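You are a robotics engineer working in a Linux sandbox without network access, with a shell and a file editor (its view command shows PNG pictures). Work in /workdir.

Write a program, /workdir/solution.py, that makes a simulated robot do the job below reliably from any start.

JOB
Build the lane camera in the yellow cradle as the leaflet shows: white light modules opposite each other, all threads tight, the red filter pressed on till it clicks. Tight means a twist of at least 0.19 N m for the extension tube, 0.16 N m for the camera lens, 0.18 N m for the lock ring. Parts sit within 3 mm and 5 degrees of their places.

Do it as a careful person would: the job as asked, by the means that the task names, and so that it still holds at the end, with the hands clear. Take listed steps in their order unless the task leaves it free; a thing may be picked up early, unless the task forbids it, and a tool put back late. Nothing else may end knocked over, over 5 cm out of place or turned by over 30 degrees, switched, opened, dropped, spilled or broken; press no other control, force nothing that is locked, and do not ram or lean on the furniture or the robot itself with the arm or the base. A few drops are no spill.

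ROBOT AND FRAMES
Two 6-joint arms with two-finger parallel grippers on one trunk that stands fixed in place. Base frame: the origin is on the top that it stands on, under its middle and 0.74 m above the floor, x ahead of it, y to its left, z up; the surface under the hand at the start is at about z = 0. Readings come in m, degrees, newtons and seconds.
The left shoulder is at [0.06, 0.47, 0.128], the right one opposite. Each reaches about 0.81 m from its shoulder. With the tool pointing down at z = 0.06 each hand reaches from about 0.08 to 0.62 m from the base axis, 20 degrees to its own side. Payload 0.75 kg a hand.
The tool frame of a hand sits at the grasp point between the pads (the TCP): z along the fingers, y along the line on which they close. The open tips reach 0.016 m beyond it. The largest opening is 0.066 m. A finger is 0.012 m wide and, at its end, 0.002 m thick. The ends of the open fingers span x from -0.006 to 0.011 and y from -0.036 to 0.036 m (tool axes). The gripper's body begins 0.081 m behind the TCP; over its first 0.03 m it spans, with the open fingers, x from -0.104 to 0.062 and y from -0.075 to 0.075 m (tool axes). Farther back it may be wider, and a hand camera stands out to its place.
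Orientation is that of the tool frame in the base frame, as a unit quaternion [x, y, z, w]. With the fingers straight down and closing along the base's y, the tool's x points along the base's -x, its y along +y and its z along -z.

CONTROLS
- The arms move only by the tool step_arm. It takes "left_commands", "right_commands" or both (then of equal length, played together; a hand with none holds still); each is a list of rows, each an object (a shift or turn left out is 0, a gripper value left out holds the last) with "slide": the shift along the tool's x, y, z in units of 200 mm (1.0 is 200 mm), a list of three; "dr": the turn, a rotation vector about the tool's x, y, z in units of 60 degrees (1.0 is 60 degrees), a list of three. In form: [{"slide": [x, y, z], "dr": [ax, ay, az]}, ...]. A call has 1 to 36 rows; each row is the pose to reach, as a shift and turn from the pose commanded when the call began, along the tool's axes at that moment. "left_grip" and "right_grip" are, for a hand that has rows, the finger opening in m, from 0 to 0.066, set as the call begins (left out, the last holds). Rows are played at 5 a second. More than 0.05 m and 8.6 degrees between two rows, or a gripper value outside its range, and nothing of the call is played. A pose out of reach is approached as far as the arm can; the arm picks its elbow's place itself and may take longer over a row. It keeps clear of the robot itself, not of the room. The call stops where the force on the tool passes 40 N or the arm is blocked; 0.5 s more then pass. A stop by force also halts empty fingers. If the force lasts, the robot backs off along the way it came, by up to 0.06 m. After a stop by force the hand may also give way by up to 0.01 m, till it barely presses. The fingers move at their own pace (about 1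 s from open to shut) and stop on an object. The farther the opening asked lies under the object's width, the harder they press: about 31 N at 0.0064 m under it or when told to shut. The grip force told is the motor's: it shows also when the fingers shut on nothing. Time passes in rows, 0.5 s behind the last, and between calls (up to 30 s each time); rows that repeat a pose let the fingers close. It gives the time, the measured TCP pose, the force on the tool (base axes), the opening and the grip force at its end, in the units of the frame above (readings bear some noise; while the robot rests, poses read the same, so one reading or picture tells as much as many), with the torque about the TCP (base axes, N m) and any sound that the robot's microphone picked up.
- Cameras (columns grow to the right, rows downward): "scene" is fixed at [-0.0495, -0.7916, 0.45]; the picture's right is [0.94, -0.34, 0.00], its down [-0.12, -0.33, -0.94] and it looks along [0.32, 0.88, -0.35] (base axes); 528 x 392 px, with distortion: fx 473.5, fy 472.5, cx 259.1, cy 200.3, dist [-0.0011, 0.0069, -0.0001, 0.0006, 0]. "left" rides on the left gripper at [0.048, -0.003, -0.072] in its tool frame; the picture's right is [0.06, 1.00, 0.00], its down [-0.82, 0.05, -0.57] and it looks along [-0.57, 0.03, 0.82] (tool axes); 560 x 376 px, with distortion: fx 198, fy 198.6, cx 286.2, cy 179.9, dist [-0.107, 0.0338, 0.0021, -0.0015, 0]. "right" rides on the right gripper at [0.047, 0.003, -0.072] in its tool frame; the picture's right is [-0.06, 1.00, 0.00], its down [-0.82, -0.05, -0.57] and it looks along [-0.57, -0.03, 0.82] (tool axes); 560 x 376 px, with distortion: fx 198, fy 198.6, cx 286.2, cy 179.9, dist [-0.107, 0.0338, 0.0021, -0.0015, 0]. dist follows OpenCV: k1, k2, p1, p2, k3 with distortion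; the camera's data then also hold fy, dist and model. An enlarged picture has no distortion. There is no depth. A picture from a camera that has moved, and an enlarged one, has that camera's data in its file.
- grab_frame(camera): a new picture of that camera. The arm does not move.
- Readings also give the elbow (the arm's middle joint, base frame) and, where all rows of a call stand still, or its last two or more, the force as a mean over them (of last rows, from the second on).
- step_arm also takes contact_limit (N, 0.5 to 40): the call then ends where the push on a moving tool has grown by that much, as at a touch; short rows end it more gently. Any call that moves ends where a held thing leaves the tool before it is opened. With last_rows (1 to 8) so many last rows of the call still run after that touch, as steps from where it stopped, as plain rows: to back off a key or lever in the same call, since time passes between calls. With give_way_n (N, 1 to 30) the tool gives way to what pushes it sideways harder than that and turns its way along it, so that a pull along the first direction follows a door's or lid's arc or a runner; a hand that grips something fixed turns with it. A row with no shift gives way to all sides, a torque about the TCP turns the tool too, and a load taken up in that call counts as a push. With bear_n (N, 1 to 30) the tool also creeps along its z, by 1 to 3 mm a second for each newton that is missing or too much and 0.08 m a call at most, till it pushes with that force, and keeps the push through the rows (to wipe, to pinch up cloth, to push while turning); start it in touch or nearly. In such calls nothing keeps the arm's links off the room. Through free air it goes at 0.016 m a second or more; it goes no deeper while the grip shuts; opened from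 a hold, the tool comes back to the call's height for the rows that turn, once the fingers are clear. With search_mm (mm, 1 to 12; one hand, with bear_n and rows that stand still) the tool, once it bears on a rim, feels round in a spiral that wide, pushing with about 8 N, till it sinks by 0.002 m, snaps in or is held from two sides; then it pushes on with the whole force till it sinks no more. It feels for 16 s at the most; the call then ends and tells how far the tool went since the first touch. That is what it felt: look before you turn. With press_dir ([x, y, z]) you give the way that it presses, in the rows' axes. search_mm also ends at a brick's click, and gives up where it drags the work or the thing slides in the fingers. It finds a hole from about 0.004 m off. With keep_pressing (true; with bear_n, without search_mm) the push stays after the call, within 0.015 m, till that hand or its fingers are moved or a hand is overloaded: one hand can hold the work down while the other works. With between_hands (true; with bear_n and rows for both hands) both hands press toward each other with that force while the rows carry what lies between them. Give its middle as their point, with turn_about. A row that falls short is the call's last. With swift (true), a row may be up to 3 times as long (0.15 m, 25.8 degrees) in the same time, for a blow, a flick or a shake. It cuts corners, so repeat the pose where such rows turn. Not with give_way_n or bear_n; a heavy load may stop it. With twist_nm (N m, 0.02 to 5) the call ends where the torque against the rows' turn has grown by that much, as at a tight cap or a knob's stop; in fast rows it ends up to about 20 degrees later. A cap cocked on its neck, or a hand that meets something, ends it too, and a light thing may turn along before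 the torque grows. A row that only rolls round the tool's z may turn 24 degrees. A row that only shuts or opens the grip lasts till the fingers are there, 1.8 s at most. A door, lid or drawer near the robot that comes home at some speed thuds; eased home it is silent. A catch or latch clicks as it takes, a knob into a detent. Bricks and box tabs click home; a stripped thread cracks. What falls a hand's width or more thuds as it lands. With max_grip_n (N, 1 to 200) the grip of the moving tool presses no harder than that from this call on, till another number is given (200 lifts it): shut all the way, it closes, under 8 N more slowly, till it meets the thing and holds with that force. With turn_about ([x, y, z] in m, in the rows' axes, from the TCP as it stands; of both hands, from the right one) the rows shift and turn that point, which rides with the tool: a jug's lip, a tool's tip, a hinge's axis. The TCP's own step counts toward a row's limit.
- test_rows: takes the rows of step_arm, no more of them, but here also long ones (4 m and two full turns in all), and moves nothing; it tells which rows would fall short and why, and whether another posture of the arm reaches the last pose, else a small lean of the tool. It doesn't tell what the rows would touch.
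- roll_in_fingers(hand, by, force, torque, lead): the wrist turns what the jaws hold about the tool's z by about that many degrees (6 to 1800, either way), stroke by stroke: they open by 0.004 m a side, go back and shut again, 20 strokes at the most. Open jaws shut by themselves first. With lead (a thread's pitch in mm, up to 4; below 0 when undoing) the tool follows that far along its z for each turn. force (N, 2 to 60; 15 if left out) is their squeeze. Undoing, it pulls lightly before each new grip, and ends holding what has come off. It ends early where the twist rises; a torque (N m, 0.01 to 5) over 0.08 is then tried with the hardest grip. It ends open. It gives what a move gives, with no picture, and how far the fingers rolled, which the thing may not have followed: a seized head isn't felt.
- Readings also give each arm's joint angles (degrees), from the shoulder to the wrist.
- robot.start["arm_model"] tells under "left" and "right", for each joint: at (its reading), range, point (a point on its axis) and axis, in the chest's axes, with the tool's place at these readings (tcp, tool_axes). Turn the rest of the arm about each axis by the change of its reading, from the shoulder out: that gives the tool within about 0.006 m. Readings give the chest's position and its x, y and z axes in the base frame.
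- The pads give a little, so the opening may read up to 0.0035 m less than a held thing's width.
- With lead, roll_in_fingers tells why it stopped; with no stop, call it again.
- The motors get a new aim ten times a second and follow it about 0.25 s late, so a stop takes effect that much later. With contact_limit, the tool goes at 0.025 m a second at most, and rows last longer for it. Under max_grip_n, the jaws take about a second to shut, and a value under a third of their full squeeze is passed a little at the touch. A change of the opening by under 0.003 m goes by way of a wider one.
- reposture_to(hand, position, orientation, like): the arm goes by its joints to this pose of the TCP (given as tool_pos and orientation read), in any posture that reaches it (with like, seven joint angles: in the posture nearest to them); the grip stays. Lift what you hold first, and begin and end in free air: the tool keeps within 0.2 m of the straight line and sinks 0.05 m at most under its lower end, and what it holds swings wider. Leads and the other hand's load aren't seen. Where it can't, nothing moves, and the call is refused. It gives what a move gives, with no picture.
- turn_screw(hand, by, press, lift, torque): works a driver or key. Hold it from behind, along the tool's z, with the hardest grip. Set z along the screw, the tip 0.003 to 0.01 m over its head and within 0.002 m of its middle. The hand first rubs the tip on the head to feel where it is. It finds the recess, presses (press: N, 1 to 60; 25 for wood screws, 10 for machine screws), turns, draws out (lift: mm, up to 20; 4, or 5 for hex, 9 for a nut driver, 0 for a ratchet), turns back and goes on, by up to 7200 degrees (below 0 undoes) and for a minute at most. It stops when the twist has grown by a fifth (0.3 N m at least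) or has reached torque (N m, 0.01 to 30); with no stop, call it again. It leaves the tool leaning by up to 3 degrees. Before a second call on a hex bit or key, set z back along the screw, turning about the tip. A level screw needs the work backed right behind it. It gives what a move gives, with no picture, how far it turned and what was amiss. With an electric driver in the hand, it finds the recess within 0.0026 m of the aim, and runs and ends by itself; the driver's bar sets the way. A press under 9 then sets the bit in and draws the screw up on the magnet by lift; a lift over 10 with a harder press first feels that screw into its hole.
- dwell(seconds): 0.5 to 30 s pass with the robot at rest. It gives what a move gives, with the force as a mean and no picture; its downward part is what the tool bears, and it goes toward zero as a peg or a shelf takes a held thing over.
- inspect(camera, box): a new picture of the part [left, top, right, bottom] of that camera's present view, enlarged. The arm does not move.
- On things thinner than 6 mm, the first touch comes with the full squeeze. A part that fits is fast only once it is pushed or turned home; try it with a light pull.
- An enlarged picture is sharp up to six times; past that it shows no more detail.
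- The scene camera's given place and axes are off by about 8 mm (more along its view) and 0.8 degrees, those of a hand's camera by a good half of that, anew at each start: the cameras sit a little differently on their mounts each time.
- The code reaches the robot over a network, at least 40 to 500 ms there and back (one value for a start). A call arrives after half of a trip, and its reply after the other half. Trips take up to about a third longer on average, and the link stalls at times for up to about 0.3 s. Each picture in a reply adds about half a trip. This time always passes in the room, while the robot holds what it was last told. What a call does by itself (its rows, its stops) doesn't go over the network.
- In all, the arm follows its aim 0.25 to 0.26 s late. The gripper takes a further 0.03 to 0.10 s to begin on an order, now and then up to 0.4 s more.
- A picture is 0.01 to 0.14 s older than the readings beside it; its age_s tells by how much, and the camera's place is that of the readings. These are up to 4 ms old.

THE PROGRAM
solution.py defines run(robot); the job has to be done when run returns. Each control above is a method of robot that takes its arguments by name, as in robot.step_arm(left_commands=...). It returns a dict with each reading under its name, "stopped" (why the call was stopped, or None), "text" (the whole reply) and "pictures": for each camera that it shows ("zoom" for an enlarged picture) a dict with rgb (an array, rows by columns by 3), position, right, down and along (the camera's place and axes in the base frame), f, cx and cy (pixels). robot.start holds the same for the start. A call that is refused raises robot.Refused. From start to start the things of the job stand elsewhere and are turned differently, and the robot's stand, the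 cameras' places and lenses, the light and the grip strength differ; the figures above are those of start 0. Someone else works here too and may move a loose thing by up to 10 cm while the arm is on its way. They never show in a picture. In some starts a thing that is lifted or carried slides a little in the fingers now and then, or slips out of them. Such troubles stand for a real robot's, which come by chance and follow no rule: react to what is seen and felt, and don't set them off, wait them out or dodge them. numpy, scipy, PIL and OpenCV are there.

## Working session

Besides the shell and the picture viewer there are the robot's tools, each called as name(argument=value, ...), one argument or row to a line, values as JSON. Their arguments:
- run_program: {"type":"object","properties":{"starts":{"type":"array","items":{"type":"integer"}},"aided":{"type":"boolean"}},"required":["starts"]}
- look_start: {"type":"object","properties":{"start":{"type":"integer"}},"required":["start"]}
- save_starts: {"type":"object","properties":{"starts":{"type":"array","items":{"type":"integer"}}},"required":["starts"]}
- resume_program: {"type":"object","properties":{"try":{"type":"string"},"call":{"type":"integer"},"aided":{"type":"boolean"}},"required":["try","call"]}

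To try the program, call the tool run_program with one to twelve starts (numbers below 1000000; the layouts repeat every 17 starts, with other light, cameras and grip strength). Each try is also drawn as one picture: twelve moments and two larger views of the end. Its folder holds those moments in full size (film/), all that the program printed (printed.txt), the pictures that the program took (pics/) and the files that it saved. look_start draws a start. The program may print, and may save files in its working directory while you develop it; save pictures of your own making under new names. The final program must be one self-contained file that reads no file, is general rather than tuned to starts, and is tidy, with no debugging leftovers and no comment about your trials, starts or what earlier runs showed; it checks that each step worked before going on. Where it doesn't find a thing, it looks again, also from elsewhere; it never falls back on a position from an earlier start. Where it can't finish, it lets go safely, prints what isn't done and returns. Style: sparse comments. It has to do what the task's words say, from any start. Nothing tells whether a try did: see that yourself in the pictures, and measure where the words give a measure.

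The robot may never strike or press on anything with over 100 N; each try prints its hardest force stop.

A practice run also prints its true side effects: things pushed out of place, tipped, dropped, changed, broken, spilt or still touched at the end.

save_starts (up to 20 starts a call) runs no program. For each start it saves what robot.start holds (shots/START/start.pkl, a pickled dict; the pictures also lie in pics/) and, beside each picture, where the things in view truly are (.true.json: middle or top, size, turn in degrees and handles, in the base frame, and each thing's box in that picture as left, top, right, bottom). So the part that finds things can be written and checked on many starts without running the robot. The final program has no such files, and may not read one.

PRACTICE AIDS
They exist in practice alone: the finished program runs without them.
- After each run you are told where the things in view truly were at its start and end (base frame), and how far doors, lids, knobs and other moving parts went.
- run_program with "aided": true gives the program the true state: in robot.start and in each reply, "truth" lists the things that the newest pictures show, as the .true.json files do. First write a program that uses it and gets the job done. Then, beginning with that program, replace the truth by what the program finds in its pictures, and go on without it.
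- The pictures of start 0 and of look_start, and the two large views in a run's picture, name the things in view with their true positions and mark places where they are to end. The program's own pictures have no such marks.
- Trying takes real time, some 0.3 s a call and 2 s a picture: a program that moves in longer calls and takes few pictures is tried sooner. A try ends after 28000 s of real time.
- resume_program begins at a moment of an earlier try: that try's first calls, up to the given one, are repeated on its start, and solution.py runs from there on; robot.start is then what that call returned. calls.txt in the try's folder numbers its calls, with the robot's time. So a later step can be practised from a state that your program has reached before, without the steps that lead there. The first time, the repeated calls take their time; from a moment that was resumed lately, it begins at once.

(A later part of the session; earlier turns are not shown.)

```bash
cd /workdir; ls runs/013_start7 runs/013_start7/film; sed -n 86,120p runs/013_start7/printed.txt | cut -c1-200; grep -n "left the tool" -B6 -A2 runs/013_start7/calls.txt | cut -c1-250; head -c 1500 runs/018_start5/calls.txt
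```

```text
runs/013_start7:
calls.txt
data.pkl
film
film.png
pics
printed.txt
solution.py
v001_cal.jpg
v002_cal.jpg
v003_cal.jpg
v004_cal.jpg
v005_cal.jpg
v006_cal.jpg
v007_cal.jpg
v008_cal.jpg
v009_cal.jpg
v010_cal.jpg
v011_body_pick.jpg
v012_body_pick.jpg
v013_body_pick.jpg
v014_body_pick.jpg
v015_body_in.jpg
v016_body_in.jpg
v017_body_in.jpg
v018_body_in.jpg
v019_body_in.jpg
v020_body_fix.jpg
v021_tube_pick.jpg
v022_tube_pick.jpg
v023_tube_pick.jpg
v024_tube_pick.jpg
v025_tube_in.jpg
v026_tube_in.jpg
v027_tube_in.jpg
v028_tube_in.jpg
v029_tube_in.jpg
v030_tube_fix.jpg
v031_lens_pick.jpg
v032_lens_pick.jpg
v033_lens_pick.jpg
v034_lens_pick.jpg
v035_lens_in.jpg
v036_lens_in.jpg
v037_lens_in.jpg
v038_lens_in.jpg
v039_lens_in.jpg
v040_lens_fix.jpg
v041_housing_pick.jpg
v042_housing_pick.jpg
v043_housing_pick.jpg
v044_housing_pick.jpg
v045_housing_in.jpg
v046_housing_in.jpg
v047_housing_in.jpg
v048_housing_in.jpg
v049_housing_in.jpg
v050_housing_fix.jpg
v051_white_pick.jpg
v052_white_pick.jpg
v053_white_pick.jpg
v054_white_pick.jpg
v055_white_in.jpg
v056_white_in.jpg
v057_white_in.jpg
v058_white_in.jpg
v059_white_in.jpg
v060_white_fix.jpg
v061_white_pick.jpg
v062_white_pick.jpg
v063_white_pick.jpg
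v064_white_pick.jpg
v065_white_in.jpg
v066_white_in.jpg
v067_white_in.jpg
v068_white_in.jpg
v069_white_in.jpg
v070_white_fix.jpg
v071_red_pick.jpg
v072_red_pick.jpg
v073_red_pick.jpg
v074_red_pick.jpg
v075_red_in.jpg
v076_red_in.jpg
v077_red_in.jpg
v078_red_in.jpg
v079_red_in.jpg
v080_red_fix.jpg
v081_red_pick.jpg
v082_red_pick.jpg
v083_red_pick.jpg
v084_red_pick.jpg
v085_red_in.jpg
v086_red_in.jpg
v087_red_in.jpg
v088_red_in.jpg
v089_red_in.jpg
v090_red_fix.jpg
v091_red_pick.jpg
v092_red_pick.jpg
v093_red_pick.jpg
v094_red_pick.jpg
v095_red_down.jpg
v096_red_down.jpg
v097_red_down.jpg
v098_red_pick.jpg
v099_red_pick.jpg
v100_red_pick.jpg
v101_red_pick.jpg
v102_red_in.jpg
v103_red_in.jpg
v104_red_in.jpg
v105_red_in.jpg
v106_red_in.jpg
v107_red_fix.jpg
v108_red_pick.jpg
v109_red_pick.jpg
v110_red_pick.jpg
v111_red_pick.jpg
v112_red_down.jpg
v113_red_down.jpg
v114_red_down.jpg
v115_red_pick.jpg
v116_red_pick.jpg
v117_red_pick.jpg
v118_red_pick.jpg
v119_red_in.jpg
v120_red_in.jpg
v121_red_in.jpg
v122_red_in.jpg
v123_red_in.jpg
v124_red_fix.jpg
v125_cover_pick.jpg
v126_cover_pick.jpg
v127_cover_pick.jpg
v128_cover_pick.jpg
v129_cover_in.jpg
v130_cover_in.jpg
v131_cover_in.jpg
v132_cover_in.jpg
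v133_cover_in.jpg
v134_cover_fix.jpg
v135_ring_pick.jpg
v136_ring_pick.jpg
v137_ring_pick.jpg
v138_ring_pick.jpg
v139_ring_in.jpg
v140_ring_in.jpg
v141_ring_in.jpg
v142_ring_in.jpg
v143_ring_in.jpg
v144_ring_fix.jpg
v145_filter_pick.jpg
v146_filter_pick.jpg
v147_filter_pick.jpg
v148_filter_pick.jpg
v149_filter_down.jpg
v150_filter_down.jpg
v151_filter_down.jpg
v152_filter_pick.jpg
v153_filter_pick.jpg
v154_filter_pick.jpg
v155_filter_pick.jpg
v156_filter_in.jpg
v157_filter_in.jpg
v158_filter_in.jpg
v159_filter_in.jpg
v160_filter_in.jpg
v161_filter_fix.jpg

runs/013_start7/film:
00_0s.png
01_24s.png
02_51s.png
03_103s.png
04_130s.png
05_162s.png
06_376s.png
07_508s.png
08_627s.png
09_775s.png
10_956s.png
11_1126s.png
  TRUE []
  roll: t=490.6 F=[-1.8, 2.8, -0.3] tq=[-0.07, -0.03, -0.02] w=0.0 g=26.0 [ -0.32   1.36  16.39 -47.01 173.56   1.12] fingers rolled: 0.0|strokes: 0|stopped: the jaws are shut, and hold nothing
  TRUE []
  roll: t=492.9 F=[-1.6, 3.5, 0.8] tq=[-0.06, -0.02, 0.0] w=0.0 g=26.1 [ -0.32   1.36  16.39 -47.01 173.56   1.12] fingers rolled: 0.0|strokes: 0|stopped: the jaws are shut, and hold nothing
  TRUE []
  roll: t=495.2 F=[-1.4, 2.6, 1.7] tq=[-0.06, 0.0, 0.0] w=0.0 g=26.1 [ -0.22   1.36  16.29 -47.01 173.56   1.12] fingers rolled: 0.0|strokes: 0|stopped: the jaws are shut, and hold nothing
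  TRUE []
  roll: t=497.6 F=[-1.8, 2.8, 2.2] tq=[-0.05, 0.01, 0.03] w=0.0 g=25.3 [ -0.22   1.26  16.29 -47.01 173.56   1.12] fingers rolled: 0.0|strokes: 0|stopped: the jaws are shut, and hold nothing
  TRUE []
  roll: t=499.9 F=[-1.6, 1.6, 1.7] tq=[-0.02, 0.01, 0.0] w=0.0 g=26.4 [ -0.22   1.26  16.29 -47.01 173.56   1.12] fingers rolled: 0.0|strokes: 0|stopped: the jaws are shut, and hold nothing
  TRUE []
  roll0.2: t=502.2 F=[-1.6, 1.0, 1.7] tq=[-0.06, -0.01, 0.02] w=0.0 g=25.4  fingers rolled: 0.0|strokes: 0|stopped: the jaws are shut, and hold nothing
  TRUE []
  roll0.27: t=504.5 F=[-1.1, 2.4, 3.2] tq=[-0.04, -0.03, -0.01] w=0.0 g=25.6  fingers rolled: 0.0|strokes: 0|stopped: the jaws are shut, and hold nothing
  TRUE []
 look 40 lens_fix l lens 0.33 [-0.6   0.69  0.23]; cradle 0.94; body 0.80; filter 0.84
  rel [ 0.01 -0.    0.   -0.01 -0.02 -0.  ]
  TRUE []
PICK housing [ 195.27 -165.13   -0.31] right [60.  0.] 0.03
 look 41 housing_pick r housing 0.88 [-0.96  0.17 -0.78]
 look 42 housing_pick r housing 0.87 [-0.05 -0.31 -0.42]
 look 43 housing_pick r housing 0.85 [ 0.04 -0.43 -0.49]
 look 44 housing_pick r housing 0.83 [-0.13 -0.42 -0.69]
  picked: t=530.7 F=[0.3, 0.7, -4.1] tq=[0.08, -0.04, 0.03] w=0.0451 g=32.7  
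  local [ 2.7   0.11 31.38] [ 0.02 -0.01 -1.  ]
INSERT 60.0 None
 look 45 housing_in r housing 0.55; cover 0.81; red 0.65; white 0.63; white 0.56
 look 46 housing_in r housing 0.58 [-0.02 -0.11 -0.01]; lens 0.00 [0.1  0.03 0.08]; cover 0.79; red 0.96; white 0.79; white 0.82
 look 47 housing_in r housing 0.57 [-0.01 -0.05 -0.01]; lens 0.25 [ 0.16 -0.29 -0.44]; cover 0.80; white 0.81; white 0.80
 look 48 housing_in r housing 0.58 [-0.01 -0.03 -0.01]; lens 0.22 [-0.4  -0.47 -0.55]; cover 0.83; white 0.81; white 0.81
 look 49 housing_in r housing 0.51 [-0.01 -0.   -0.02]; lens 0.25 [-0.2  -0.04 -1.21]; cover 0.87; white 0.84; white 0.86
  in: t=553.9 F=[4.0, 6.1, -1.1] tq=[-0.1, 0.02, -0.02] w=0.0439 g=28.8 [  0.69   0.67  -5.93   0.05  -0.08 -84.41] 
  TRUE [('housing', [0.31, -0.019, 0.111], [0.096, 0.125], 14.0, 1)]
 look 50 housing_fix r housing 0.22 [-0.14 -0.3  -0.32]; cover 0.90; cradle 0.98; white 0.84; white 0.88
  rel [  0.59   0.77  -5.94   0.06  -0.12 -84.4 ]
1 3.5 s step_arm
2 7.3 s step_arm
3 9.0 s step_arm
4 9.4 s inspect
5 11.4 s step_arm
6 11.8 s inspect
7 14.0 s step_arm
8 14.4 s inspect
9 16.8 s step_arm
10 17.2 s grab_frame
11 18.1 s inspect
12 21.0 s inspect
13 22.9 s inspect
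14 24.8 s inspect
15 26.8 s inspect
16 28.4 s inspect
17 29.9 s inspect
18 31.1 s inspect
19 32.5 s inspect
20 34.0 s inspect
21 35.4 s inspect
22 38.5 s step_arm
23 38.9 s grab_frame
24 40.2 s inspect
25 42.0 s inspect
26 45.3 s step_arm
27 45.8 s grab_frame
28 47.0 s inspect
29 51.8 s inspect
30 52.9 s inspect
31 56.6 s step_arm
32 57.0 s grab_frame
33 58.0 s inspect
34 59.2 s inspect
35 65.0 s step_arm
36 65.4 s grab_frame
37 73.1 s step_arm
38 73.5 s grab_frame
39 74.8 s inspect
40 82.1 s step_arm
41 86.8 s step_arm
42 88.5 s step_arm
43 88.9 s inspect
44 90.9 s step_arm
45 91.3 s inspect
46 93.5 s step_arm
47 93.9 s inspect
48 96.1 s step_arm
49 96.5 s grab_frame
50 98.3 s inspect
51 99.5 s inspect
52 102.6 s step_arm
53 103.0 s grab_frame
54 106.4 s step_arm
55 106.8 s grab_frame
56 110.9 s step_arm
57 111.3 s grab_frame
58 112.2 s inspect
59 118.1 s step_arm
60 118.5 s grab_frame
61 126.2 s step_arm
62 126.7 s grab_frame
63 128.0 s inspect
64 129.5 s inspect
65 130.5 s inspect
66 137.4 s step_arm
67 137.8 s grab_frame
68 139.2 s inspect
69 141.0 s inspect
70 152.9 s step_arm
71 154.5 s step_arm
72 158.5 s step_arm
73 159.0 s inspect
74 161.1 s step_arm
75 161.6 s inspect
76 163.8 s step_arm
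77 164.2 s inspect
78 166.4 s step_arm
79 168.3 s ste
```

View /workdir/runs/013_start7/film.png

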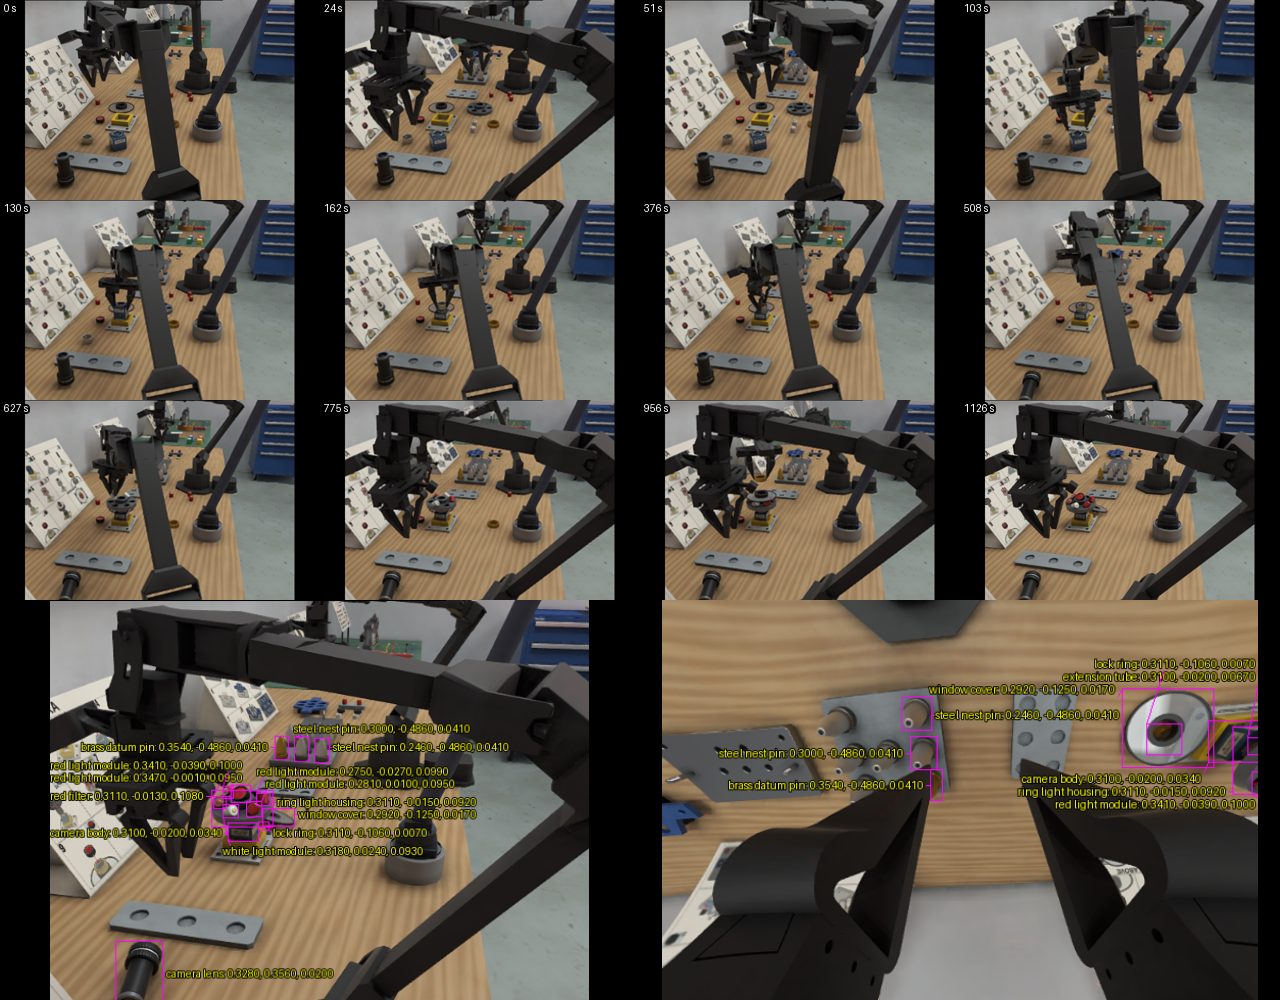

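```bash
cd /workdir; cp -r src tmp/src_v4; grep -h TURNED runs/018*/log.txt | awk '{printf "%d ", $2}'; echo; cat tmp/af3.py; grep -h "^   id" runs/01[678]*/log.txt | awk '{s=$(NF-1); if (s>0.38 && s<0.62) print}' | cut -c1-90 | head -50
```

```text
1077 1074 1074 1071 1073 1070 1094 1082 1082 1253 1073 1067 
exec(open('tmp/af2.py').read().split("if __name__")[0])
import time
for d,side,start,pics in cases('runs/01[3-9]*'):
    w=World(); a=Arm(type('R',(),{'start':start})(),side,w); P=dict(zip((.03,.055,.012),pics))
    def grip(width,n): a.width=width
    a.grip=grip; a.picture=lambda box: View(P[a.width]); t=time.time()
    m=a.find_fingers(); print(d,side,round(m,2),a.errors[12:18]*SC,round(time.time()-t,1))
   id 2 at [ 305.2 -178.2] 174: white 0.39 up=1.0
   id 12 at [153.3 171.6] 162: housing 0.60 up=1.0
   id 15 at [457.2 234. ] 36: tube 0.60 up=1.0
   id 20 at [330.7 241.4] 236: tube 0.48 up=1.0
   id 6 at [204.2 139.6] 66: body 0.55 up=1.0
   id 22 at [278.9 283.9] 233: tube 0.46 up=1.0
   id 16 at [106.9 338.5] 98: lens 0.59 up=1.0
   id 11 at [ 146.  -104.4] 140: body 0.53 up=1.0
   id 167 at [169.9 181.6] 131: body 0.56 up=0.0
   id 221 at [174.1 176.4] 112: body 0.54 up=0.0
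   id 243 at [174.2 187.3] 127: body 0.54 up=-0.0
   id 300 at [230.2 229.2] 40: filter 0.61 up=1.0
   id 307 at [172.  184.3] 132: body 0.54 up=0.0
   id 312 at [175. 191.] 127: body 0.57 up=-0.0
   id 373 at [230.4 229. ] 40: red 0.47 up=-0.0
   id 382 at [169.6 181. ] 130: body 0.54 up=0.0
   id 387 at [173.9 193.8] 126: body 0.42 up=-0.0
   id 397 at [ 341.9 -500.2] 287: optics holder 0.44 up=1.0
   id 437 at [187.3 197. ] 111: body 0.40 up=1.0
   id 7 at [ 97.3 108.5] 63: ring 0.60 up=1.0
   id 17 at [279.6 288.9] 234: tube 0.47 up=1.0
   id 22 at [  25.3 -120. ] 40: white 0.57 up=0.0
   id 2 at [ 302.8 -177.5] 173: module holder 0.61 up=1.0
   id 2 at [ 302.8 -177.5] 173: white 0.41 up=1.0
   id 4 at [ 419.3 -125.3] 147: cover 0.56 up=1.0
   id 167 at [ 481.9 -361. ] 38: red 0.53 up=0.0
   id 171 at [ 482.5 -363.2] 39: red 0.48 up=-0.0
```

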